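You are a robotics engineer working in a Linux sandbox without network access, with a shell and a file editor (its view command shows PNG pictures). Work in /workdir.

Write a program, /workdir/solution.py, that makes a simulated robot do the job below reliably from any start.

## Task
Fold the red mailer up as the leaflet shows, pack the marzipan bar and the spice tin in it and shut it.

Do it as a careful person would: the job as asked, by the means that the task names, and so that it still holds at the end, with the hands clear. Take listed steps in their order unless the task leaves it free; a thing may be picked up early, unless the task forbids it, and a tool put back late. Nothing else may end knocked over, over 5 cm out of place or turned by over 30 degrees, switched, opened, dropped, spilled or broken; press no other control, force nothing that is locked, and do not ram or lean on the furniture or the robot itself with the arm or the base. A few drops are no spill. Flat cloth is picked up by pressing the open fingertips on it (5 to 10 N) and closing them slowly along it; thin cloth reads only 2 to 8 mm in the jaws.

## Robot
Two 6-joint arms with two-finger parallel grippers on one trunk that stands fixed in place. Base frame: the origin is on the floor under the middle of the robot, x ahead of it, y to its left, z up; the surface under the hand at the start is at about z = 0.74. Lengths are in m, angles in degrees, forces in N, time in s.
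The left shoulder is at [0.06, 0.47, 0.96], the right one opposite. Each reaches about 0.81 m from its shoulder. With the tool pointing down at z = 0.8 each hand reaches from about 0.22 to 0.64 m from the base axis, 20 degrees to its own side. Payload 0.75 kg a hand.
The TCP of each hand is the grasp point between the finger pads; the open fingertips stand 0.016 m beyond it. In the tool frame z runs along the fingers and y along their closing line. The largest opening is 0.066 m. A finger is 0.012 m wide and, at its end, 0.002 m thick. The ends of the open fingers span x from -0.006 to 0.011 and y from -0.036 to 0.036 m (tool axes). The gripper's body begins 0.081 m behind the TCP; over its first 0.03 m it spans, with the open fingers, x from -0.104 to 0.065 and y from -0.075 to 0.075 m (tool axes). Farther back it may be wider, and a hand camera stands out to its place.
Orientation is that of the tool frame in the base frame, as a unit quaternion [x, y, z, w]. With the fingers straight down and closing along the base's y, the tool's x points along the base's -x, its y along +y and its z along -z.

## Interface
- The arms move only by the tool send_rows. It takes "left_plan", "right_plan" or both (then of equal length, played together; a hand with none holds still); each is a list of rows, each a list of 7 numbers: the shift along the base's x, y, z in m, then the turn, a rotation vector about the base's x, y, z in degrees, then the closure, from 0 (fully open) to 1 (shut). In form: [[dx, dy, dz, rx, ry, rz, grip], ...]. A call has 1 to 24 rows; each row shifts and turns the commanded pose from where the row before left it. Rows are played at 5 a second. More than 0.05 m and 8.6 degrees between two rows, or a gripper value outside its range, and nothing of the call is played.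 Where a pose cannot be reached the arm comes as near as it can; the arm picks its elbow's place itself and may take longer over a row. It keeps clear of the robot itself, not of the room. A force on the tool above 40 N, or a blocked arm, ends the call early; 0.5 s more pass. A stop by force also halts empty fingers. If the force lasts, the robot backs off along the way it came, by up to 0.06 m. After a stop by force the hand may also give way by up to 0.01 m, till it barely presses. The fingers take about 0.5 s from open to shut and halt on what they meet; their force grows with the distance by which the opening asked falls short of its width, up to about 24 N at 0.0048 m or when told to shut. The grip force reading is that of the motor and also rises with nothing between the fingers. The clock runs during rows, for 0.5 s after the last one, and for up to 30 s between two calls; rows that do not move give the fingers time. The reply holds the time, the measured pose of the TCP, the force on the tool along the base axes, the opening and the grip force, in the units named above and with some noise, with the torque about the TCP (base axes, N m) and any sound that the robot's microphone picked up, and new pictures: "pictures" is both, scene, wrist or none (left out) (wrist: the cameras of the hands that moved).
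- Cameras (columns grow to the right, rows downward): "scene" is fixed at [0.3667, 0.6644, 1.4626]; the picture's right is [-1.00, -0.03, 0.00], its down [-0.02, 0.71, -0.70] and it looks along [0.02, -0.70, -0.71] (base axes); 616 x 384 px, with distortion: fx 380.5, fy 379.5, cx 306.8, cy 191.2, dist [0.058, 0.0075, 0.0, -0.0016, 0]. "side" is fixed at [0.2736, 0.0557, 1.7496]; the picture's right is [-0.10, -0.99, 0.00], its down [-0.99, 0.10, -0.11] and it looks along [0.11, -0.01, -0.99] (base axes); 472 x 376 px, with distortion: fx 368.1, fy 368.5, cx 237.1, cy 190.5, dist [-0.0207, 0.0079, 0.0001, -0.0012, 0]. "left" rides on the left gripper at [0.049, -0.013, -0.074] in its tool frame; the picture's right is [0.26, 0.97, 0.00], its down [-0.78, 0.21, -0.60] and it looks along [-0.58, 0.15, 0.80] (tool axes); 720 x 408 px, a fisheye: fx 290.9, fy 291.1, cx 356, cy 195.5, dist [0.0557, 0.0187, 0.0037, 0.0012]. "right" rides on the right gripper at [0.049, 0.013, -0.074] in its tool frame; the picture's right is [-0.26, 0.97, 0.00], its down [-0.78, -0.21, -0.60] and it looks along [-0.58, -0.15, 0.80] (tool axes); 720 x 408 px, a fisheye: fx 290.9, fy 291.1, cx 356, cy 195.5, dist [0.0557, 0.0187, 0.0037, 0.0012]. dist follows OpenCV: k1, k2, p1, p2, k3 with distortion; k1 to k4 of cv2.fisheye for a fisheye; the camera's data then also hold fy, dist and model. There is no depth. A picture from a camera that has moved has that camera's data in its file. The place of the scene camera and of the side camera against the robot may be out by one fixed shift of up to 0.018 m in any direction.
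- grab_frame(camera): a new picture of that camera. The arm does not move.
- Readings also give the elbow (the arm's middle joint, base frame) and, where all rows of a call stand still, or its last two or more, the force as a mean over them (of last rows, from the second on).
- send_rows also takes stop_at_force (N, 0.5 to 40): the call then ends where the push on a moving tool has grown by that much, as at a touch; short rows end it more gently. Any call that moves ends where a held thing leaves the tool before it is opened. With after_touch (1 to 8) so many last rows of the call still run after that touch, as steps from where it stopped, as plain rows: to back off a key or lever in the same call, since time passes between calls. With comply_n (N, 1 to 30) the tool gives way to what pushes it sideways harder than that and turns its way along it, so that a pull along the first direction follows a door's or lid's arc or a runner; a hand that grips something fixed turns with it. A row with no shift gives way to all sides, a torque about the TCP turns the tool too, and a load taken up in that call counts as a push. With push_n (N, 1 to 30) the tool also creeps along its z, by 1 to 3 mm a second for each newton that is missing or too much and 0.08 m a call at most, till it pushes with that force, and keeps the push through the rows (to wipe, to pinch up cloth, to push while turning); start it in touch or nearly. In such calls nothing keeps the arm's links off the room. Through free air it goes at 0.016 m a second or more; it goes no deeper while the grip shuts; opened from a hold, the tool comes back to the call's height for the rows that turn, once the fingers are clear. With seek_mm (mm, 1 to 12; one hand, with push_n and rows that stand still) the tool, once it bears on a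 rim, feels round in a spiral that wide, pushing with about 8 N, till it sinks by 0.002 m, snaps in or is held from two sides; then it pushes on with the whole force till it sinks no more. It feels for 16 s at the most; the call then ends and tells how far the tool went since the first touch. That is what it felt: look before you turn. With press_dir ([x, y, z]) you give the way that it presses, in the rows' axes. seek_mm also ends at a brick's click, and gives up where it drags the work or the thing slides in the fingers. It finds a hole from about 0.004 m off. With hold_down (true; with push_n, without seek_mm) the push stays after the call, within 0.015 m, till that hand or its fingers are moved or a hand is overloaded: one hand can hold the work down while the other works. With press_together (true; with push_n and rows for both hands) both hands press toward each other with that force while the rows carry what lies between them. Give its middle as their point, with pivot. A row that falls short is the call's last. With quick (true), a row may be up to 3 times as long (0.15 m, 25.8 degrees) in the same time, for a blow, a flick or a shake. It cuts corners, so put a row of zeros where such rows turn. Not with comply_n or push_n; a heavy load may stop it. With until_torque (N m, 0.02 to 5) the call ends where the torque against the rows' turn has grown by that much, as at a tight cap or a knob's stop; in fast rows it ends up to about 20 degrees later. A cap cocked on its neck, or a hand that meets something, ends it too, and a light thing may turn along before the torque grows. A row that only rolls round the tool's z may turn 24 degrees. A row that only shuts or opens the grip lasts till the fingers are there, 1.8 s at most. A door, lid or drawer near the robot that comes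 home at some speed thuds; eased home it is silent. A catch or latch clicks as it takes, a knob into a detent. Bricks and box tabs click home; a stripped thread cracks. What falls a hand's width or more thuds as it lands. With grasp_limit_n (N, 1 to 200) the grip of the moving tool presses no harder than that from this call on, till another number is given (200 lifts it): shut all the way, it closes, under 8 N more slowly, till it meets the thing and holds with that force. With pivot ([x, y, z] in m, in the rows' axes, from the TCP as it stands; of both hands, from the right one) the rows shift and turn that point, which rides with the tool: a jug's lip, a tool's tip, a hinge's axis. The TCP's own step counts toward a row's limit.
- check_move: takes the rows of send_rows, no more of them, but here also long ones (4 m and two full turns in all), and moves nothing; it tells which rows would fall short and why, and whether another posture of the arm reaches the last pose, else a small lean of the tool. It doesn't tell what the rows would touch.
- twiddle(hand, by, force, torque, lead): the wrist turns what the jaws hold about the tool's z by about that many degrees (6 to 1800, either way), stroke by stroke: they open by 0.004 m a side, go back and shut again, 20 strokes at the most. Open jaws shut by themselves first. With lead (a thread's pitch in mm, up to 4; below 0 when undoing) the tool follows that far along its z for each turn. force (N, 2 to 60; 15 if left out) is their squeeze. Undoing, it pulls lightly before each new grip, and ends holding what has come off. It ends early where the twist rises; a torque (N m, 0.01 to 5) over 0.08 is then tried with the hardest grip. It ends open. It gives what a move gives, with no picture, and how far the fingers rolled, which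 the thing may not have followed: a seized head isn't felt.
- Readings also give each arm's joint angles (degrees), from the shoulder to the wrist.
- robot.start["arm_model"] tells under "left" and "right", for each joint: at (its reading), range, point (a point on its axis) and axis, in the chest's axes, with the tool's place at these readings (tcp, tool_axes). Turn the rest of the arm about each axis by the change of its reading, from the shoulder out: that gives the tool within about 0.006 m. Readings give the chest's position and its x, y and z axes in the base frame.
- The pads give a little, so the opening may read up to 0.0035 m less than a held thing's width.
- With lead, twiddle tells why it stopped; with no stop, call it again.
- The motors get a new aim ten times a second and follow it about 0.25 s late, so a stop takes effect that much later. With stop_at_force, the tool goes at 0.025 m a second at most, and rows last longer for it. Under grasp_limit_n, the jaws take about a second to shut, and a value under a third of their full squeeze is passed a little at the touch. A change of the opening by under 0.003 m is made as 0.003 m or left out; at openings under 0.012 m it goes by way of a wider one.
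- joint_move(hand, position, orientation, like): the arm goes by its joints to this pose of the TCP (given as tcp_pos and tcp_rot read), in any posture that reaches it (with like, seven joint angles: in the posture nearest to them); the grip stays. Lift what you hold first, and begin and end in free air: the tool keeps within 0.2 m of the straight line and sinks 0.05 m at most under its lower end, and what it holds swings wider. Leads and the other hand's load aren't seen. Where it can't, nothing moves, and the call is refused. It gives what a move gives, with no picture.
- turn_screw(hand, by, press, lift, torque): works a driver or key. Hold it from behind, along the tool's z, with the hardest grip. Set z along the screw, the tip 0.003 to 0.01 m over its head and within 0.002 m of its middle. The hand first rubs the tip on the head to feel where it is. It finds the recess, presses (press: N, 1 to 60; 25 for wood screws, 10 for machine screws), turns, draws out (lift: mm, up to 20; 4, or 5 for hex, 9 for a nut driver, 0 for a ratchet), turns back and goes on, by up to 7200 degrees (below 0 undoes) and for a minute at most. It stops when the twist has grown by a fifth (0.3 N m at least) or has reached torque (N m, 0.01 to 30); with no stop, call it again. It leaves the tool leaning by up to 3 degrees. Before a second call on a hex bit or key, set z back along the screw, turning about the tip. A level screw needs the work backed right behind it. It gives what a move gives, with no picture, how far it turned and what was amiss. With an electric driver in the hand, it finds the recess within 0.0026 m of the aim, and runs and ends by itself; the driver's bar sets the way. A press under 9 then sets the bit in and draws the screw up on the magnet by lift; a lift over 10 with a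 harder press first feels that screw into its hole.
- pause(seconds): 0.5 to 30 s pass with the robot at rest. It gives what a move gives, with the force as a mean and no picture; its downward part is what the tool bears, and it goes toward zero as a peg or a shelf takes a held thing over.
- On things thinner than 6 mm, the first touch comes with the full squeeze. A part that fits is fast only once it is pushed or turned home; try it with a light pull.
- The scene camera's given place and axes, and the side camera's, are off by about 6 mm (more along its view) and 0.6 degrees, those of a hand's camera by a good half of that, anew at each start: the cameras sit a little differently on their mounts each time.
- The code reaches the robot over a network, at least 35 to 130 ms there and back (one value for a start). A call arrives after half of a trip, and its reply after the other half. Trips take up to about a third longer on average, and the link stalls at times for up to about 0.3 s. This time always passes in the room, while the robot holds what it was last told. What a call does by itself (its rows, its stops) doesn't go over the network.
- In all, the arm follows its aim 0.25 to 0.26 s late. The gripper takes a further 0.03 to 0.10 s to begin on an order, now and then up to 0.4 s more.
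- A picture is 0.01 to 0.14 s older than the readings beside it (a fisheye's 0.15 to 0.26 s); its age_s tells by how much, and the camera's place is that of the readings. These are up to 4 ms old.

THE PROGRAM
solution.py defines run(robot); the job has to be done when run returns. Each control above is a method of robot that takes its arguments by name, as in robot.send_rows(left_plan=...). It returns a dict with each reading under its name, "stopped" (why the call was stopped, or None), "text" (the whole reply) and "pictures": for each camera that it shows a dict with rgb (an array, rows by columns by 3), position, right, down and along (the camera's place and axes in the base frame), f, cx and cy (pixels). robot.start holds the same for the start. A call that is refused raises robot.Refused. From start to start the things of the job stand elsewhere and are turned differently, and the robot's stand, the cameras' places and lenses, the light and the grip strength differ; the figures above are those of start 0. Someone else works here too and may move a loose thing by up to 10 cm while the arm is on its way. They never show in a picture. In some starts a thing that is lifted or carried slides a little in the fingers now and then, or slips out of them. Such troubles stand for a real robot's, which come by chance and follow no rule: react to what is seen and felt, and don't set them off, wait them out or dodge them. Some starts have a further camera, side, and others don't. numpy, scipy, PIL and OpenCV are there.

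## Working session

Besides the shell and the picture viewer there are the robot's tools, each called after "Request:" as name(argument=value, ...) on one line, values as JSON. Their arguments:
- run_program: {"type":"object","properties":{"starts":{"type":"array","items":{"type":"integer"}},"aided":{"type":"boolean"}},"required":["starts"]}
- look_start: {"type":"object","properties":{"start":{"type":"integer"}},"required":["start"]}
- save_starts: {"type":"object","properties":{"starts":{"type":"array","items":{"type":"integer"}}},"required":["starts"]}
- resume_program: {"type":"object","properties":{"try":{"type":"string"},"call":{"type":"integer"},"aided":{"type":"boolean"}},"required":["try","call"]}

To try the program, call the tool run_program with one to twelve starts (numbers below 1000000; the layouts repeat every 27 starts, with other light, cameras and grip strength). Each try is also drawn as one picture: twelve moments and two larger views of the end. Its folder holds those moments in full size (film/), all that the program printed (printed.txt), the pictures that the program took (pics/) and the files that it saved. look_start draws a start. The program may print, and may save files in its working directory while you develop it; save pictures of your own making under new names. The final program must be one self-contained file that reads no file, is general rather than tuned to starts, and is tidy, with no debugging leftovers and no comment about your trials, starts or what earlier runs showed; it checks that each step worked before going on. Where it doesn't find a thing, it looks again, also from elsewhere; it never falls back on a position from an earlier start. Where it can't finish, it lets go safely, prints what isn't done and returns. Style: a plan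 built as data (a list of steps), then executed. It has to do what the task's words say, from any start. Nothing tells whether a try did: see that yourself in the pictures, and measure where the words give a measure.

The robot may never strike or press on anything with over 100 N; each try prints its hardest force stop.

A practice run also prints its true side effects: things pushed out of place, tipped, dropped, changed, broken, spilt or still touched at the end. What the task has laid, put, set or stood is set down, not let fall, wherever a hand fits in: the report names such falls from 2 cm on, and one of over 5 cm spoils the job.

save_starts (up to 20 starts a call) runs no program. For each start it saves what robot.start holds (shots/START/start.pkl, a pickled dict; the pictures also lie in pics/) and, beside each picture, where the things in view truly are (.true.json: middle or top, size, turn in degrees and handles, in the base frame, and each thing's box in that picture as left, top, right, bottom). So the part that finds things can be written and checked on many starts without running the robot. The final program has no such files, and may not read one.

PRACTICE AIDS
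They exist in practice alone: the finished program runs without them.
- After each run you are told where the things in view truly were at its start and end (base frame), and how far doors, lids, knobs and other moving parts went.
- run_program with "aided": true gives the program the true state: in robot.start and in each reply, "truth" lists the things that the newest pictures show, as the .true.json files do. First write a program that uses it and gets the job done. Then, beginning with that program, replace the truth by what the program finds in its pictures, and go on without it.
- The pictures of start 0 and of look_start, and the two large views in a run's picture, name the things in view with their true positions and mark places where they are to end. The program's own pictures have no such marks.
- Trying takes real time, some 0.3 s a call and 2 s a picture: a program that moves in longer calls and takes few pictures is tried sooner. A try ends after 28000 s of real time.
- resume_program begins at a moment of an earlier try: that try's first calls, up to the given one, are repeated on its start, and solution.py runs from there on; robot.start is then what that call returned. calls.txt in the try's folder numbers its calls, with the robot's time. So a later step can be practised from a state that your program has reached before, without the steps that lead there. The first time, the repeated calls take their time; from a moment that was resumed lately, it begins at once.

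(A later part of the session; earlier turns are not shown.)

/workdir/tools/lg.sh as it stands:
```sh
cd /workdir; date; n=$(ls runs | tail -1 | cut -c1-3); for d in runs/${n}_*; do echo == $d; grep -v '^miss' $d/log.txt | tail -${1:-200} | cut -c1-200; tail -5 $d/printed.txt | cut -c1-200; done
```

Request:
resume_program(try="015_start5", call=21, aided=true)

```text
start 5: the program ran to its end; ended at 88 s after 36 calls; force stops 2, the hardest at 50 N; side effects: gift mailer is still touched; picture: runs/018_start5/film.png
truly, at the start (base frame, m): red mailer middle [0.318, -0.026, 0.741], turned -97.0 degrees; marzipan bar middle [0.429, 0.366, 0.749], turned -18.0 degrees; red mailer inside top [0.322, -0.026, 0.743], turned -97.0 degrees; spice tin middle [0.493, -0.297, 0.749], turned 163.0 degrees; red mailer left wall top middle [0.337, 0.138, 0.741], turned to 0.0 degrees (shut 90.0, open 0.0); red mailer left outer wall middle [0.333, 0.103, 0.741], turned to -0.0 degrees (shut 90.0, open 0.0); red mailer left inner wall middle [0.341, 0.172, 0.741], turned to 0.0 degrees (shut 90.0, open 0.0); red mailer left front ear middle [0.246, 0.104, 0.741], turned to -0.0 degrees (shut 90.0, open 0.0); red mailer left back ear middle [0.418, 0.083, 0.741], turned to 0.0 degrees (shut 90.0, open 0.0); red mailer front wall middle [0.231, -0.015, 0.741], turned to 0.0 degrees (shut 90.0, open 0.0); red mailer back wall middle [0.405, -0.036, 0.741], turned to -0.0 degrees (shut 90.0, open 0.0); red mailer left lid wing middle [0.504, 0.063, 0.741], turned to 0.0 degrees (shut 90.0, open 0.0); red mailer right outer wall middle [0.302, -0.155, 0.741], turned to -0.0 degrees (shut 90.0, open 0.0); red mailer right wall top middle [0.298,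 -0.189, 0.741], turned to 0.0 degrees (shut 90.0, open 0.0); red mailer right inner wall middle [0.294, -0.223, 0.741], turned to 0.0 degrees (shut 90.0, open 0.0); red mailer right back ear middle [0.389, -0.155, 0.741], turned to 0.0 degrees (shut 90.0, open 0.0)
truly, at the end (base frame, m): red mailer middle [0.341, 0.01, 0.741], turned -93.0 degrees; marzipan bar middle [0.429, 0.366, 0.749], turned -18.0 degrees; red mailer inside top [0.345, 0.01, 0.743], turned -93.0 degrees; spice tin middle [0.493, -0.297, 0.749], turned 163.0 degrees; red mailer left outer wall middle [0.346, 0.14, 0.742], turned to 0.0 degrees (shut 90.0, open 0.0); red mailer left wall top middle [0.348, 0.175, 0.742], turned to 0.2 degrees (shut 90.0, open 0.0); red mailer left inner wall middle [0.349, 0.209, 0.742], turned to -0.0 degrees (shut 90.0, open 0.0); red mailer front wall middle [0.253, 0.014, 0.742], turned to 0.2 degrees (shut 90.0, open 0.0); red mailer left front ear middle [0.259, 0.134, 0.742], turned to 0.2 degrees (shut 90.0, open 0.0); red mailer left back ear middle [0.432, 0.126, 0.742], turned to 0.0 degrees (shut 90.0, open 0.0); red mailer back wall middle [0.429, 0.007, 0.741], turned to 0.0 degrees (shut 90.0, open 0.0); red mailer right outer wall middle [0.335, -0.12, 0.742], turned to 0.2 degrees (shut 90.0, open 0.0); red mailer right front ear middle [0.249, -0.106, 0.742], turned to 0.0 degrees (shut 90.0, open 0.0); red mailer right back ear middle [0.422, -0.113, 0.742], turned to 0.1 degrees (shut 90.0, open 0.0); red mailer right wall top middle [0.333, -0.154, 0.742], turned to -0.0 degrees (shut 90.0, open 0.0); red mailer lid middle [0.515, 0.003, 0.742], turned to -0.0 degrees (shut 90.0, open 0.0)
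truly, parts that move: red mailer left wall top turns from 90 (shut) to 0 (open) degrees: 0 at the start, 0 to 0.2 on the way, 0.2 at the end; red mailer left outer wall turns from 90 (shut) to 0 (open) degrees: -0 at the start, -0 to 0.1 on the way, 0 at the end; red mailer left inner wall turns from 90 (shut) to 0 (open) degrees: 0 at the start, 0 to 0 on the way, -0 at the end; red mailer left front ear turns from 90 (shut) to 0 (open) degrees: -0 at the start, -0 to 0.2 on the way, 0.2 at the end; red mailer left back ear turns from 90 (shut) to 0 (open) degrees: 0 at the start, 0 to 0 on the way, 0 at the end; red mailer front wall turns from 90 (shut) to 0 (open) degrees: 0 at the start, 0 to 0.3 on the way, 0.2 at the end; red mailer back wall turns from 90 (shut) to 0 (open) degrees: -0 at the start, -0 to -0 on the way, 0 at the end; red mailer left lid wing turns from 90 (shut) to 0 (open) degrees: 0 at the start, 0 to 0.3 on the way, 0.3 at the end
```

```bash
sh /workdir/tools/lg.sh
```

```text
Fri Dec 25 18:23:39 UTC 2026
== runs/018_start5
press 45 -45 16 r tip [-0.3 -21.6 4.7] miss [-0.3 -1.6 -0.8] F [-4 -7 26] L [0 0 0] (336,1,741 y-2 t0) B=0.0
    up (336,1,741 y-2 t0) B=-0.0
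   TEXT stops so far: 1, the hardest at 49 N
   TEXT stopped in row 3 (right hand): the force on the tool passed its limit at 49 N (the readings are from after the stop); the commanded pose is now the measured one
a move was stopped (stopped in row 3 (right hand): the force on the tool passed its limit at 49 N (the readings are from after the stop); the commanded pose is now the measured one)
press 45 -45 24 r tip [-0.8 -20.2 7.0] miss [0.0 0.0 0.0] F [-2 -2 3] L [0 0 0] (337,2,742 y-2 t0) B=0.0
   TEXT stops so far: 1, the hardest at 49 N
    up (337,2,742 y-2 t0) B=0.0
   TEXT stops so far: 1, the hardest at 49 N
   TEXT stops so far: 1, the hardest at 49 N
press 45 0 16 r tip [3.3 -18.7 5.3] miss [3.3 1.3 -1.2] F [-6 -9 25] L [0 0 0] (337,2,741 y-2 t0) B=0.0
   TEXT stops so far: 1, the hardest at 49 N
    up (337,2,741 y-2 t0) B=-0.0
   TEXT stops so far: 2, the hardest at 50 N
   TEXT stopped in row 3 (right hand): the force on the tool passed its limit at 50 N (the readings are from after the stop); the commanded pose is now the measured one
a move was stopped (stopped in row 3 (right hand): the force on the tool passed its limit at 50 N (the readings are from after the stop); the commanded pose is now the measured one)
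press 45 0 24 r tip [0.9 -19.2 5.8] miss [0.0 0.0 0.0] F [-1 -3 5] L [0 0 0] (338,3,741 y-2 t0) B=-0.0
   TEXT stops so far: 2, the hardest at 50 N
    up (338,4,741 y-2 t0) B=-0.0
   TEXT stops so far: 2, the hardest at 50 N
   TEXT stops so far: 2, the hardest at 50 N
press 60 -60 16 r tip [1.8 -19.6 3.5] miss [1.8 0.4 -0.7] F [-1 -4 23] L [0 0 0] (338,4,741 y-2 t0) B=0.0
   TEXT stops so far: 2, the hardest at 50 N
    up (338,4,741 y-2 t0) B=0.0
   TEXT stops so far: 2, the hardest at 50 N
press 60 -60 24 r tip [0.3 -21.2 3.3] miss [0.3 -1.2 -0.9] F [-4 -8 29] L [0 0 0] (338,4,741 y-2 t0) B=0.0
   TEXT stops so far: 2, the hardest at 50 N
    up (339,5,741 y-3 t0) B=0.0
   TEXT stops so far: 2, the hardest at 50 N
   TEXT stops so far: 2, the hardest at 50 N
press 45 -70 16 r tip [2.2 -20.6 3.6] miss [2.2 -0.6 -0.6] F [-8 -12 26] L [0 0 0] (339,5,741 y-3 t0) B=0.0
   TEXT stops so far: 2, the hardest at 50 N
    up (340,6,741 y-3 t0) B=-0.0
   TEXT stops so far: 2, the hardest at 50 N
press 45 -70 24 r tip [1.0 -20.8 3.2] miss [1.0 -0.8 -0.9] F [-8 -10 35] L [0 0 0] (340,6,741 y-3 t0) B=0.0
   TEXT stops so far: 2, the hardest at 50 N
    up (340,7,741 y-3 t0) B=-0.0
   TEXT stops so far: 2, the hardest at 50 N
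   TEXT stops so far: 2, the hardest at 50 N
   TEXT stops so far: 2, the hardest at 50 N
   TEXT stops so far: 2, the hardest at 50 N
   TEXT stops so far: 2, the hardest at 50 N
slide 2 l tip [0.9 128.7 5.0] miss [0.9 -1.3 0.1] F [-7 9 16] L [0 0 0] (340,7,741 y-3 t0) B=0.0
   TEXT stops so far: 2, the hardest at 50 N
slide 4 l tip [1.3 128.3 5.2] miss [1.3 -1.7 0.3] F [-4 10 14] L [0 0 0] (340,7,741 y-3 t0) B=0.0
   TEXT stops so far: 2, the hardest at 50 N
slide 6 l tip [1.4 127.3 5.2] miss [1.4 -2.7 0.2] F [-7 9 11] L [0 0 0] (340,7,741 y-3 t0) B=0.0
   TEXT stops so far: 2, the hardest at 50 N
slide 8 l tip [0.5 123.5 5.7] miss [0.5 -6.5 0.7] F [-1 6 10] L [0 0 0] (340,7,741 y-3 t0) B=0.0
   TEXT stops so far: 2, the hardest at 50 N
   TEXT stops so far: 2, the hardest at 50 N
   TEXT stops so far: 2, the hardest at 50 N
   TEXT stops so far: 2, the hardest at 50 N
drag 2 r tip [1.6 0.2 4.9] miss [1.6 0.2 -0.6] F [-1 -6 21] L [0 0 0] (342,9,741 y-3 t0) B=0.0
   TEXT stops so far: 2, the hardest at 50 N
drag 4 r tip [1.4 0.3 4.9] miss [1.4 0.3 -0.6] F [-1 -7 21] L [0 0 0] (342,9,741 y-3 t0) B=0.0
   TEXT stops so far: 2, the hardest at 50 N
drag 6 r tip [1.3 0.5 5.0] miss [1.3 0.5 -0.5] F [-1 -9 20] L [0 0 0] (342,9,741 y-3 t0) B=0.0
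   TEXT stops so far: 2, the hardest at 50 N
drag 8 r tip [-0.2 2.0 4.8] miss [-0.2 2.0 -0.6] F [3 -5 18] L [0 0 0] (341,10,741 y-3 t0) B=0.0
```

```bash
cd /workdir; ls; wc -l src/* dev/* tools/*
```

```text
__pycache__
dev
log.txt
out
pics
runs
shots
solution.py
src
start0
tools
   131 src/a_geom.py
    77 src/b_card.py
   225 src/c_track.py
   184 src/d_rig.py
    32 src/e_work.py
    43 dev/blank.py
    30 dev/cam.py
    69 dev/dbg.py
    12 dev/e1.py
    15 dev/e2.py
    15 dev/e3.py
    10 dev/e4.py
    17 dev/e5.py
    29 dev/e6.py
    21 dev/e7.py
    34 dev/kin.py
    54 dev/lib0.py
     1 dev/st.py
     3 dev/state.py
    85 dev/steps.py
    28 dev/tips.py
    31 dev/x1.py
    18 dev/x2.py
    50 dev/x3.py
     2 dev/x4.py
    23 dev/x5.py
    16 dev/x6.py
    59 tools/check.py
     4 tools/common.py
    27 tools/dry.py
    20 tools/env.py
     1 tools/lg.sh
     8 tools/load.py
     1 tools/mk.sh
    11 tools/st.py
    10 tools/state.py
     7 tools/tips.py
    17 tools/v.sh
  1420 total
```

```bash
cd /workdir; cat src/a_geom.py src/b_card.py src/c_track.py
```

```text
import cv2
import numpy as np
from scipy.ndimage import map_coordinates
from scipy.optimize import least_squares
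from scipy.spatial.transform import Rotation

# Lengths are in mm and angles in degrees; a pose is a 4 x 4 matrix.
HANDS = ('left', 'right')
TABLE = 740.0
X, Y, Z = np.eye(3)
RAD = np.pi / 180


def sin(a):
    return np.sin(np.radians(a))


def cos(a):
    return np.cos(np.radians(a))


def unit(v):
    v = np.asarray(v, float)
    return v / (np.linalg.norm(v, axis=-1, keepdims=True) + 1e-12)


def shift(v):
    pose = np.eye(4)
    pose[:3, 3] = v
    return pose


def spin(vector, about=(0, 0, 0)):
    """The turn by a rotation vector about a point."""
    pose = np.eye(4)
    pose[:3, :3] = cv2.Rodrigues(np.asarray(vector, float) * RAD)[0]
    pose[:3, 3] = about - pose[:3, :3] @ np.asarray(about, float)
    return pose


def rotation_vector(matrix):
    return Rotation.from_matrix(matrix[:3, :3]).as_rotvec(degrees=True)


def apply(pose, points):
    return np.asarray(points, float) @ pose[:3, :3].T + pose[:3, 3]


def inverse(pose):
    result = np.eye(4)
    result[:3, :3] = pose[:3, :3].T
    result[:3, 3] = -pose[:3, :3].T @ pose[:3, 3]
    return result


def blend(a, b, share):
    pose = spin(rotation_vector(b @ inverse(a)) * share) @ a
    pose[:3, 3] = a[:3, 3] + (b[:3, 3] - a[:3, 3]) * share
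    return pose


# ---------------------------------------------------------------- arms

SHOULDER = {'left': np.array([60.0, 470, 960]), 'right': np.array([60.0, -470, 960])}
UPPER_ARM, FOREARM, WRIST = 305.9, 300.0, 199.7


def forward(hand, q, longer=(0, 0)):
    """The tool's pose at joint angles q, the joints' axes and points on them."""
    waist = spin(Z * q[0])
    upper = waist @ spin(Y * (q[1] - 90))
    fore = upper @ spin(Y * q[2])
    rolled = fore @ spin(X * q[3])
    bent = rolled @ spin(Y * q[4])
    elbow = SHOULDER[hand] + upper[:3, 0] * (UPPER_ARM + longer[0])
    wrist = elbow + fore[:3, 0] * (FOREARM + longer[1])
    pose = bent @ spin(X * q[5]) @ spin(Y * 90)
    pose[:3, 3] = wrist + bent[:3, 0] * WRIST
    axes = np.array([Z, waist[:3, 1], waist[:3, 1], fore[:3, 0], rolled[:3, 1], bent[:3, 0]])
    return pose, axes, np.array([SHOULDER[hand], SHOULDER[hand], elbow, wrist, wrist, wrist])


def backward(hand, pose, longer=(0, 0)):
    """The joint angles that put the tool at this pose."""
    a, b = UPPER_ARM + longer[0], FOREARM + longer[1]
    w = pose[:3, 3] - WRIST * pose[:3, 2] - SHOULDER[hand]
    d = min(np.linalg.norm(w), a + b - 0.1)
    waist = np.arctan2(w[1], w[0]) / RAD
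    rise = (np.arctan2(w[2], np.hypot(w[0], w[1])) + np.arccos((a * a + d * d - b * b) / (2 * a * d))) / RAD
    elbow = 180 - np.arccos((a * a + b * b - d * d) / (2 * a * b)) / RAD
    local = inverse(spin(Z * waist) @ spin(Y * (elbow - rise))) @ pose
    bend = np.arccos(np.clip(local[0, 2], -1, 1)) / RAD
    roll = np.arctan2(local[1, 2], -local[2, 2]) / RAD
    local = inverse(spin(X * roll) @ spin(Y * bend)) @ local
    return np.array([waist, 90 - rise, elbow, roll, bend, np.arctan2(local[2, 1], local[1, 1]) / RAD])


def read_pose(reply, hand):
    pose = shift(np.array(reply[hand + '_tcp_pos']) * 1000)
    pose[:3, :3] = Rotation.from_quat(reply[hand + '_tcp_rot']).as_matrix()
    return pose


# ---------------------------------------------------------------- cameras

def camera_pose(picture):
    pose = shift(np.array(picture['position']) * 1000)
    pose[:3, :3] = Rotation.from_matrix(np.c_[picture['right'], picture['down'], picture['along']]).as_matrix()
    return pose


def to_pixels(picture, points):
    """Where points, given in a fisheye camera's own axes, lie in its picture."""
    k = picture['dist']
    r = np.hypot(points[..., 0], points[..., 1]) + 1e-9
    t = np.arctan2(r, points[..., 2])
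    s = t * (1 + t**2 * (k[0] + t**2 * (k[1] + t**2 * (k[2] + t**2 * k[3])))) / r
    return points[..., :2] * s[..., None] * [picture['f'], picture['fy']] + [picture['cx'], picture['cy']]


def to_rays(picture, pixels):
    k = picture['dist']
    p = (np.asarray(pixels, float) - [picture['cx'], picture['cy']]) / [picture['f'], picture['fy']]
    t = r = np.linalg.norm(p, axis=-1, keepdims=True) + 1e-9
    for _ in range(10):
        t = r / (1 + t**2 * (k[0] + t**2 * (k[1] + t**2 * (k[2] + t**2 * k[3]))))
    return np.concatenate([p / r * np.sin(t), np.cos(t)], -1)


def sample(image, pixels):
    return map_coordinates(image, [pixels[..., 1], pixels[..., 0]], order=1, mode='nearest')


# ---------------------------------------------------------------- the mailer's blank
# Its own axes: x from the floor's middle toward the lid, y to the left, z up from the table.

CARD = 2.8


def mirrored(half):
    return half + [(x, -y) for x, y in half[::-1]]


def describe_blank():
    """For each panel: its parent, its crease (a point, and the axis it folds up about) and its outline."""
    panels = {
        'floor': (None, None, None, mirrored([(-56.5, 98.3), (56.5, 98.3)])),
        'front': ('floor', (-56.5, 0), Y, mirrored([(-119.1, 94.5), (-56.5, 94.5)])),
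        'back': ('floor', (56.5, 0), -Y, mirrored([(56.5, 94.5), (119.7, 94.5)])),
        'lid': ('back', (119.7, 0), -Y, mirrored([(119.7, 87.5), (229, 87.5)])),
        'tuck': ('lid', (229, 0), -Y,
                 mirrored([(229, 80), (268, 80), (275.3, 78.3), (281.2, 73.5), (284.6, 67), (285.6, 60)])),
    }
    ear = [(61, 95), (117.7, 95), (115.8, 121.2), (102.4, 145.6), (64.5, 145.6), (61, 142)]
    wing = [(122.7, 87), (129.8, 103.9), (144.8, 121.5), (171, 139.2), (204.7, 139.2), (222.5, 87)]
    for side, s in zip(HANDS, (1, -1)):
        for name, parent, crease, outline in (
                ('front ear', 'front', 95, [(-x, y) for x, y in ear]),
                ('back ear', 'back', 95, ear),
                ('outer', 'floor', 98.3, [(-58.2, 98.3), (58.2, 98.3), (58.2, 161.3), (-58.2, 161.3)]),
                ('top', side + ' outer', 161.3, [(-54.2, 161.3), (54.2, 161.3), (54, 168), (-54, 168)]),
                ('inner', side + ' top', 168, [(-54, 168), (54, 168), (51.1, 228.1), (-51.1, 228.1)]),
                ('wing', 'lid', 87, wing)):
            panels[f'{side} {name}'] = (parent, (0, s * crease), s * X, [(x, s * y) for x, y in outline])
    return panels


class Panel:
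    def __init__(self, name, parent, crease, axis, outline):
        self.name, self.parent, self.axis = name, parent, axis
        self.crease = crease and np.array([*crease, CARD / 2])
        corners = np.array(outline, float)
        sides = np.roll(corners, -1, 0) - corners
        normals = unit(sides[:, ::-1] * [1, -1])
        normals *= np.sign(((corners - corners.mean(0)) * normals).sum(1))[:, None]
        self.corners = corners
        self.normals = np.vstack([np.c_[normals, 0 * normals[:, 0]], Z, -Z])
        self.limits = np.r_[(corners * normals).sum(1), CARD, 0]
        rim = []
        for corner, side, normal in zip(corners, sides, self.normals):
            count = int(np.linalg.norm(side) / 4)
            rim += [[*(corner + side * (i + 0.5) / count), 0, *normal] for i in range(count)]
        rim = np.array(rim)
        plain = {'front': (rim[:, 0] > -100) | (abs(rim[:, 1]) > 12)}.get(name, rim[:, 0] < np.inf)
        if name.endswith('inner'):
            plain = (abs(rim[:, 1]) < 228) | (abs(abs(rim[:, 0]) - 30) > 12)
        self.rim, self.outward = rim[plain, :3], rim[plain, 3:]

    def entry(self, origin, rays):
        """How far along each ray it enters the panel, or infinity; all in the flat blank's axes."""
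        rate = rays @ self.normals.T
        reach = (self.limits - self.normals @ origin) / np.where(abs(rate) < 1e-9, 1e-9, rate)
        enters = np.where(rate < -1e-9, reach, 0).max(1)
        leaves = np.where(rate < -1e-9, np.inf, reach).min(1)
        return np.where(enters < leaves, enters, np.inf)


PANELS = {name: Panel(name, *data) for name, data in describe_blank().items()}
CREASES = list(PANELS)[1:]


def fold_up(angles):
    """The pose of each panel, in the mailer's axes, at these crease angles."""
    poses = {'floor': np.eye(4)}
    for name in CREASES:
        panel = PANELS[name]
        poses[name] = poses[panel.parent] @ spin(panel.axis * angles.get(name, 0), panel.crease)
    return poses


# ---------------------------------------------------------------- seeing

FINGER_END = np.array([[10.62, 8.85, 4], [9.27, 0.08, 16], [-1.12, 0, 16], [-5.3, 1.11, 4]])
TIP = np.array([4.0, 0, 16])


class View:
    """A hand camera's picture, with the arm's joint readings and a coarse sorting of its colours."""

    def __init__(self, hand, picture, q, opening):
        self.hand, self.picture, self.q, self.opening = hand, picture, q, opening
        rgb = cv2.GaussianBlur(picture['rgb'].astype(np.float32), (0, 0), 0.8)
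        r, g, b = rgb.transpose(2, 0, 1)
        total = r + g + b + 30
        self.rgb, self.warmth = rgb, r - (g + b) / 2
        self.red = ((r - np.maximum(g, b)) / total > 0.13).astype(np.float32)
        self.table = (((b - r) / total > 0.04) & (total > 110)).astype(np.float32)

    def inside(self, pixels):
        height, width = self.red.shape
        off_centre = np.linalg.norm(pixels - [self.picture['cx'], self.picture['cy']], axis=-1)
        return (off_centre < 340) & (pixels > 4).all(-1) & (pixels < [width - 5, height - 5]).all(-1)


def find_mount(view, mount):
    """How the camera sits shifted on its mount, from the outline of the open fingertips; and how well that fits."""
    points, ahead, finger = [], [], []
    for side in (-1, 1):
        corners = (FINGER_END + Y * view.opening / 2) * [1, side, 1]
        for a, b in zip(corners[:-1], corners[1:]):
            for share in np.linspace(0.12, 0.88, 9):
                points.append(a + share * (b - a))
                ahead.append(a + (share + 0.01) * (b - a))
                finger.append(side)
    points, ahead, finger = np.array(points), np.array(ahead), np.array(finger)

    def pixels(move, where=points):
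        return to_pixels(view.picture, apply(inverse(mount), where - move))

    start = pixels(0)
    normals = unit((pixels(0, ahead) - start)[:, ::-1] * [1, -1])
    for side in (-1, 1):
        own = finger == side
        normals[own] *= np.sign(((start[own] - start[own].mean(0)) * normals[own]).sum())
    light = np.log(view.rgb.max(2) + 10)
    steps = np.arange(-12, 12.1, 0.8)
    moves = np.stack(np.meshgrid(steps, steps, steps[::2]), -1).reshape(-1, 3) @ mount[:3, :3].T
    tried = start[::2] + np.einsum('jpi,tj->tpi', np.array([pixels(e) - start for e in np.eye(3)])[:, ::2], moves)
    contrast = sample(light, tried + 2.5 * normals[::2]) - sample(light, tried - 2.5 * normals[::2])
    move = moves[np.clip(contrast, -0.1, 0.35).mean(1).argmax()]
    for reach in (4, 2.5):
        along = np.linspace(-reach, reach, 17)
        start = pixels(move)
        rise = np.diff(np.exp(sample(light, start[:, None] + along[:, None] * normals[:, None])), axis=1)
        weight = np.clip(rise, 0, None)**3 + 1e-9
        seen = start + normals * (weight @ (along[1:] + along[:-1]) / 2 / weight.sum(1))[:, None]
        fit = least_squares(lambda m: ((pixels(m) - seen) * normals).sum(1), move, loss='cauchy', f_scale=0.5)
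        move = fit.x
    return move, (abs(fit.fun) < 0.7).mean()


def twists(axes, points):
    """Per degree, the twists of turns about these axes through these points."""
    return np.c_[axes, np.cross(points, axes)] * RAD


def slides(directions):
    return np.c_[0 * directions, directions]


class Estimate:
    """What is known of the arms' true geometry, the mailer's place and its creases, with the uncertainty of it."""

    # Per arm: joint offsets, the base's shift and tilt, link lengths, the camera's turn and shift, its lens, edge bias.
    ARM = np.r_[[1.4] * 6, [3.0] * 3, [0.7] * 3, [2.0] * 2, [0.35] * 3, [0.4] * 3, 0.7, 0.5]
    BOX = 2 * len(ARM)
    FOLD = BOX + 6

    def __init__(self, mounts):
        self.mounts = mounts
        self.mean = np.zeros(self.FOLD + len(CREASES))
        self.mean[self.BOX + 2] = TABLE
        self.cov = np.diag(np.r_[self.ARM, self.ARM, 15, 15, 0.05, 0.02, 0.02, 5, [0.1] * len(CREASES)]**2)

    def arm(self, hand):
        start = HANDS.index(hand) * len(self.ARM)
        return slice(start, start + len(self.ARM))

    def stand(self, hand):
        own = self.mean[self.arm(hand)]
        return shift(own[6:9]) @ spin(own[9:12], SHOULDER[hand])

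    def tool(self, hand, q):
        """Where the tool truly is at these joint readings."""
        own = self.mean[self.arm(hand)]
        return self.stand(hand) @ forward(hand, q + own[:6], own[12:14])[0]

    def joints(self, hand, pose):
        """The joint readings at which the tool truly is at this pose."""
        own = self.mean[self.arm(hand)]
        return backward(hand, inverse(self.stand(hand)) @ pose, own[12:14]) - own[:6]

    def camera(self, view):
        own = self.mean[self.arm(view.hand)]
        return self.tool(view.hand, view.q) @ shift(own[17:20]) @ spin(own[14:17], TIP) @ self.mounts[view.hand]

    @property
    def box(self):
        place = self.mean[self.BOX:self.FOLD]
        return shift(place[:3]) @ spin([*place[3:5], 0]) @ spin(Z * place[5])

    @property
    def angles(self):
        return dict(zip(CREASES, self.mean[self.FOLD:]))

    def forget(self, index, spread, value=None):
        self.cov[index, :] = self.cov[:, index] = 0
        self.cov[index, index] = spread**2
        if value is not None:
            self.mean[index] = value

    def expect(self, crease, angle, spread):
        self.forget(self.FOLD + CREASES.index(crease), spread, angle)

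    def loosen(self, distance, turn):
        """The mailer may have slid by about this much."""
        for index, spread in ((0, distance), (1, distance), (5, turn)):
            self.cov[self.BOX + index, self.BOX + index] += spread**2

    def camera_twists(self, view):
        own, stand = self.mean[self.arm(view.hand)], self.stand(view.hand)
        pose, axes, points = forward(view.hand, view.q + own[:6], own[12:14])
        pose, axes, points = stand @ pose, axes @ stand[:3, :3].T, apply(stand, points)
        return np.vstack([twists(axes, points), slides(np.eye(3)), twists(np.eye(3), points[0]),
                          slides(unit(np.diff(points[1:4], axis=0))),
                          twists(pose[:3, :3].T, apply(pose, TIP)), slides(pose[:3, :3].T)])

    def outline(self, view, eye):
        """The points of the mailer's edges that stand against the background, with their normals in the picture."""
        poses = {name: self.box @ pose for name, pose in fold_up(self.angles).items()}
        points, along, outward, owner = [], [], [], []
        for name, panel in PANELS.items():
            for height, face in ((0, -Z), (CARD, Z)):
                points.append(apply(poses[name], panel.rim + Z * height))
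                along.append(np.cross(panel.outward, Z) @ poses[name][:3, :3].T)
                outward.append((panel.outward + face) @ poses[name][:3, :3].T)
                owner += [name] * len(panel.rim)
        points, along, outward, owner = np.vstack(points), np.vstack(along), np.vstack(outward), np.array(owner)
        pixels = self.pixels(view, eye, points)
        normals = unit((self.pixels(view, eye, points + along) - pixels)[:, ::-1] * [1, -1])
        normals *= np.sign(((self.pixels(view, eye, points + outward) - pixels) * normals).sum(1))[:, None]
        keep = np.flatnonzero(view.inside(pixels))
        centre, scale = self.lens(view)
        for beyond in (0.3, 3, 6):
            rays = to_rays(view.picture, (pixels + beyond * normals - centre)[keep] / scale + centre) @ eye[:3, :3].T
            free = np.ones(len(keep), bool)
            for name, panel in PANELS.items():
                back = inverse(poses[name])
                free &= np.isinf(panel.entry(apply(back, eye[:3, 3]), rays @ back[:3, :3].T))
            keep = keep[free]
        return points[keep], pixels[keep], normals[keep], owner[keep], poses

    def lens(self, view):
        return np.array([view.picture['cx'], view.picture['cy']]), 1 + self.mean[self.arm(view.hand)][20] / 100

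    def pixels(self, view, eye, points):
        centre, scale = self.lens(view)
        return (to_pixels(view.picture, apply(inverse(eye), points)) - centre) * scale + centre

    def compare(self, view, eye, reach):
        """How far the seen outline lies from the expected one, and how that changes with the estimate and the eye."""
        points, pixels, normals, owner, poses = self.outline(view, eye)
        steps = np.arange(-reach - 4, reach + 4.1)
        line = pixels[:, None] + steps[:, None] * normals[:, None]
        red, table = sample(view.red, line) > 0.5, (sample(view.table, line) > 0.5) & view.inside(line)
        border = red[:, 1:-7] & red[:, 3:-5] & ~red[:, 4:-4] & table[:, 7:-1] & table[:, 8:]
        best = np.where(border, abs(steps[4:-4] - 0.5), np.inf).argmin(1)
        found = border.any(1)
        near = steps[4:-4][best, None] - 0.5 + np.linspace(-3, 3, 13)
        drop = -np.diff(sample(view.warmth, pixels[:, None] + near[..., None] * normals[:, None]), axis=1)
        weight = np.clip(drop, 0, None)**2 + 1e-6
        gap = (weight * (near[:, 1:] + near[:, :-1]) / 2).sum(1) / weight.sum(1)
        points, pixels, normals, owner, gap = (a[found] for a in (points, pixels, normals, owner, gap))
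        slope = np.stack([((self.pixels(view, eye, points + e * 0.1) - pixels) * normals).sum(1) * 10
                          for e in np.eye(3)], 1)
        wrench = np.c_[np.cross(points, slope), slope]
        rates = np.zeros((len(points), len(self.mean)))
        rates[:, self.arm(view.hand)] = np.c_[-wrench @ self.camera_twists(view).T,
                                              ((pixels - self.lens(view)[0]) * normals).sum(1) / 100, gap * 0 + 1]
        rates[:, self.BOX:self.FOLD] = wrench @ np.vstack([slides(np.eye(3)), twists(np.eye(3), self.box[:3, 3])]).T
        for name in set(owner):
            crease = name
            while crease != 'floor':
                panel, pose = PANELS[crease], poses[crease]
                twist = twists(pose[None, :3, :3] @ panel.axis, apply(pose, panel.crease))[0]
                rates[owner == name, self.FOLD + CREASES.index(crease)] = wrench[owner == name] @ twist
                crease = panel.parent
        wobble = -wrench @ np.vstack([slides(np.eye(3)), twists(np.eye(3), eye[:3, 3])]).T
        return gap - self.mean[self.arm(view.hand)][21], rates, wobble, pixels, normals, owner

    def update(self, views, reaches=(30, 20, 12, 8, 5, 4, 3), wobble=(0.3, 0.12)):
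        """Fits the estimate to these pictures; returns the outline points that each bears out."""
        size = len(self.mean)
        prior = np.r_[self.mean, np.zeros(6 * len(views))]
        state = prior.copy()
        certainty = np.diag(np.r_[np.zeros(size), np.tile(np.repeat(wobble, 3), len(views))**-2.0])
        certainty[:size, :size] = np.linalg.inv(self.cov)
        for reach in reaches:
            normal, pull, borne = certainty.copy(), certainty @ (prior - state), []
            for i, view in enumerate(views):
                own, eye = np.r_[size + 6 * i:size + 6 * i + 6], self.camera(view)
                eye = shift(state[own[:3]]) @ spin(state[own[3:]], eye[:3, 3]) @ eye
                gap, rates, wobbles, pixels, normals, owner = self.compare(view, eye, reach)
                rates, columns = np.c_[rates, wobbles], np.r_[:size, own]
                weight = 1 / (1 + (gap / (reach / 3))**2)**2 / (1.5 + reach / 3)**2
                normal[np.ix_(columns, columns)] += rates.T @ (rates * weight[:, None])
                pull[columns] += rates.T @ (gap * weight)
                borne.append((pixels, normals, gap, owner))
            state += np.linalg.solve(normal, pull)
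            self.mean = state[:size].copy()
        self.cov = np.linalg.inv(normal)[:size, :size]
        self.wobbles = state[size:].reshape(-1, 6)
        return borne
```

```bash
cd /workdir; cat src/d_rig.py src/e_work.py
```

```text
# ---------------------------------------------------------------- moving

FULL_OPENING = 66.0
STIFFNESS = np.array([1.3, 4.3, 3.8, 1.1, 1.0, 0.15])  # N m a degree
MIRROR = np.diag([1.0, -1, 1, 1])


class Trouble(Exception):
    """A step cannot go on as planned."""


class Aim:
    """A true pose of the tool, with the opening of its fingers and the force that it is to press with."""

    def __init__(self, pose, opening, force=(0, 0, 0)):
        self.pose, self.opening, self.force = pose, opening, np.array(force, float)


def heading(azimuth, dip):
    return np.array([cos(dip) * cos(azimuth), cos(dip) * sin(azimuth), -sin(dip)])


def tool_at(point, along, camera_side=-X, part=TIP):
    """The tool's pose with this part of it at a point, its fingers along one direction and its camera toward another."""
    along = unit(along)
    across = unit(np.cross(along, camera_side))
    pose = np.eye(4)
    pose[:3, :3] = np.c_[np.cross(across, along), across, along]
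    pose[:3, 3] = point - pose[:3, :3] @ part
    return pose


def friction_band(hand, q):
    """For waist, shoulder and elbow: by how much each sags under the arm's weight, and trails a moving command."""
    pose, axes, points = forward(hand, q)
    reach = np.linalg.norm((np.vstack([points[2:4], apply(pose, -110 * Z)]) - points[0])[:, :2], axis=1) / 100
    shoulder, elbow = reach @ [0.86, 0.36, 0.88], reach @ [-1.24, 0.36, 0.88]
    return np.array([0, 0.01 * shoulder, 0.21 * elbow]), np.array([0.13, 0.22 + 0.08 * shoulder, 0.44])


def tip_rates(hand, q):
    """How the fingertips move for a degree of each joint."""
    pose, axes, points = forward(hand, q)
    return np.cross(axes, apply(pose, TIP) - points).T * RAD


class Rig:
    """Moves the arms along true poses, making up for the joints' friction and give."""

    def __init__(self, robot):
        self.robot, self.estimate = robot, None
        self.bias = {hand: np.zeros(3) for hand in HANDS}
        self.sent, self.trend, self.goal, self.force, self.load = {}, {}, {}, {}, {}
        self.take(robot.start)
        self.opening = dict(self.width)
        self.start_anew(HANDS)

    def take(self, reply):
        self.reply = reply
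        self.q = {hand: backward(hand, read_pose(reply, hand)) for hand in HANDS}
        self.width = {hand: reply[hand + '_gripper_width'] * 1000 for hand in HANDS}

    def start_anew(self, hands):
        """Takes the present place of these hands as the commanded one."""
        for hand in hands:
            self.sent[hand], self.goal[hand] = read_pose(self.reply, hand), self.q[hand]
            self.trend[hand], self.force[hand], self.load[hand] = np.zeros((3, 3))

    def tool(self, hand):
        return self.estimate.tool(hand, self.q[hand])

    def aimed(self, hand):
        return Aim(self.estimate.tool(hand, self.goal[hand]), self.opening[hand], self.force[hand])

    def miss(self, hand):
        """How far the fingertips are from their aim."""
        return apply(self.tool(hand), TIP) - apply(self.aimed(hand).pose, TIP)

    def joint_miss(self, hand):
        return np.linalg.solve(tip_rates(hand, self.goal[hand])[:, :3], self.miss(hand))

    def rows(self, hand, stations):
        """Rows that lead the joints through these stations, each with readings, opening and force."""
        rows, place = [], self.goal[hand][:3] + self.joint_miss(hand) * (not self.force[hand].any())
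        for q, opening, force in stations:
            moving = abs(q[:3] - place) > 0.04
            self.trend[hand][moving] = np.sign(q[:3] - place)[moving]
            place[moving] = q[:3][moving]
            sag, trail = friction_band(hand, q)
            command = q + (force + self.load[hand]) @ tip_rates(hand, q) / RAD / 1000 / STIFFNESS
            command[:3] += self.trend[hand] * trail - sag + self.bias[hand]
            pose = forward(hand, command)[0]
            rows.append([*(pose[:3, 3] - self.sent[hand][:3, 3]) / 1000,
                         *rotation_vector(pose @ inverse(self.sent[hand])), 1 - opening / FULL_OPENING])
            self.sent[hand], self.goal[hand], self.opening[hand], self.force[hand] = pose, q, opening, force
        return np.array(rows)

    def send(self, stations, **options):
        count = max(map(len, stations.values()))
        rows = {hand: self.rows(hand, own + own[-1:] * (count - len(own))) for hand, own in stations.items()}
        parts = np.ceil(np.max([np.linalg.norm(own[:, span], axis=1) / most + 1e-9 for own in rows.values()
                                for span, most in ((slice(3), 0.048), (slice(3, 6), 8.3))], 0)).astype(int)
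        for own in rows.values():
            own[:, :6] /= parts[:, None]
            own[:, 6] = np.clip(own[:, 6], 0, 1)
        rows = {hand: np.repeat(own, parts, 0).tolist() for hand, own in rows.items()}
        for first in range(0, parts.sum(), 24):
            plans = {hand + '_plan': own[first:first + 24] for hand, own in rows.items()}
            self.take(self.robot.send_rows(**plans, **options))
            if self.reply['stopped']:
                self.start_anew(HANDS)
                raise Trouble(f"a move was stopped ({self.reply['stopped']})")

    def stations(self, paths, pace):
        """The stations that lead each hand's fingertips straight from aim to aim, by so many mm a row."""
        count = max(map(len, paths.values()))
        paths = {hand: [self.aimed(hand), *own, *own[-1:] * (count - len(own))] for hand, own in paths.items()}
        stations = {hand: [] for hand in paths}
        for leg in range(count):
            ends = {hand: [aim.pose @ shift(TIP) for aim in own[leg:leg + 2]] for hand, own in paths.items()}
            steps = max(max(np.linalg.norm((b - a)[:3, 3]) / pace, np.linalg.norm(rotation_vector(b @ inverse(a)))
                            / min(pace, 6)) for a, b in ends.values())
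            for share in np.linspace(0, 1, int(steps) + 2)[1:]:
                for hand, own in paths.items():
                    a, b = own[leg:leg + 2]
                    stations[hand].append((self.estimate.joints(hand, blend(*ends[hand], share) @ shift(-TIP)),
                                           a.opening + (b.opening - a.opening) * share,
                                           a.force + (b.force - a.force) * share))
        return stations

    def follow(self, paths, pace=6.0, **options):
        """Moves softly: a hand gives way to what it meets."""
        for hand in paths:
            self.force[hand], self.load[hand] = self.force[hand] + self.load[hand], np.zeros(3)
        self.send(self.stations(paths, pace), **options)

    def drive(self, paths, limit, pace=5.0, rows=3, holder=None):
        """Moves firmly: every few rows each hand takes up, with up to so many N, the load that holds it back.

        A holder stays where it presses and bears the sideways part of the other hand's load."""
        stations = self.stations(paths, pace)
        for first in range(0, max(map(len, stations.values())), rows):
            part = {hand: own[first:first + rows] for hand, own in stations.items()}
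            if holder:
                self.load[holder] = -sum(self.load[hand] for hand in paths) * [1, 1, 0]
                part[holder] = [(self.goal[holder], self.opening[holder], self.force[holder])]
            self.send(part)
            for hand in paths:
                rates, pressing = tip_rates(hand, self.goal[hand]), unit(self.force[hand])
                across = np.eye(3) - np.outer(pressing, pressing)
                give = rates / STIFFNESS @ rates.T / RAD / 1000
                load = self.load[hand] - 0.8 * across @ np.linalg.solve(give, across @ self.miss(hand))
                self.load[hand] = load * min(1, limit / (np.linalg.norm(load) + 1e-9))

    def swing(self, aims):
        """Takes each hand to its aim by its joints, through free air."""
        goals = {hand: self.estimate.joints(hand, aim.pose) for hand, aim in aims.items()}
        steps = max((abs(goals[hand] - self.q[hand]) / [3.5, 3.5, 4.5, 9, 7, 10]).max() for hand in aims)
        shares = np.linspace(0, 1, int(steps) + 3)[1:]
        shares = (shares + (1 - cos(shares * 180)) / 2) / 2
        self.load.update({hand: np.zeros(3) for hand in aims})
        self.send({hand: [(self.q[hand] + (goals[hand] - self.q[hand]) * share, aim.opening, np.zeros(3))
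                          for share in shares] for hand, aim in aims.items()})
        self.learn(aims, 0.3)

    def learn(self, hands, gain):
        """Corrects the later commands by what these free hands have missed their aims by."""
        for hand in hands:
            self.bias[hand] = np.clip(self.bias[hand] - gain * self.joint_miss(hand), -0.8, 0.8)

    def settle(self, hands, within=1.0):
        """Corrects free hands till their fingertips are where they were aimed."""
        for _ in range(3):
            off = [hand for hand in hands if np.linalg.norm(self.miss(hand)) > within]
            if not off:
                return
            self.learn(off, 0.7)
            self.send({hand: [(self.goal[hand], self.opening[hand], np.zeros(3))] * 2 for hand in off})

    def look(self, hand):
        picture = self.robot.grab_frame(camera=hand)['pictures'][hand]
        return View(hand, picture, self.q[hand], self.width[hand])


# ---------------------------------------------------------------- working on the mailer
# Poses and forces are written for the left hand, in the mailer's axes; the right hand takes their mirror image.

LOWER = np.array([4.0, FULL_OPENING / 2, 16])


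def other(hand):
    return HANDS[1 - HANDS.index(hand)]


def stance(point, azimuth, dip, roll=-90, part=TIP):
    """The tool's pose by its fingers' heading; at roll 0 its camera is underneath, at -90 to its right."""
    along = heading(azimuth, dip)
    return tool_at(point, along, apply(spin(along * roll), heading(azimuth, dip + 90)), part)


def aim_in(frame, hand, pose, opening=0, force=(0, 0, 0)):
    if hand == 'right':
        pose, force = MIRROR @ pose @ MIRROR, MIRROR[:3, :3] @ force
    return Aim(frame @ pose, opening, frame[:3, :3] @ force)


def moved(aim, by, force=(0, 0, 0)):
    return Aim(shift(by) @ aim.pose, aim.opening, force)


def resting(x, y, azimuth, dip, roll=-45, height=CARD):
    """The pose of the shut fingers standing on a level face."""
    pose = stance([x, y, height], azimuth, dip, roll)
    return shift(Z * (height - apply(pose, FINGER_END[1:3])[:, 2].min())) @ pose
```

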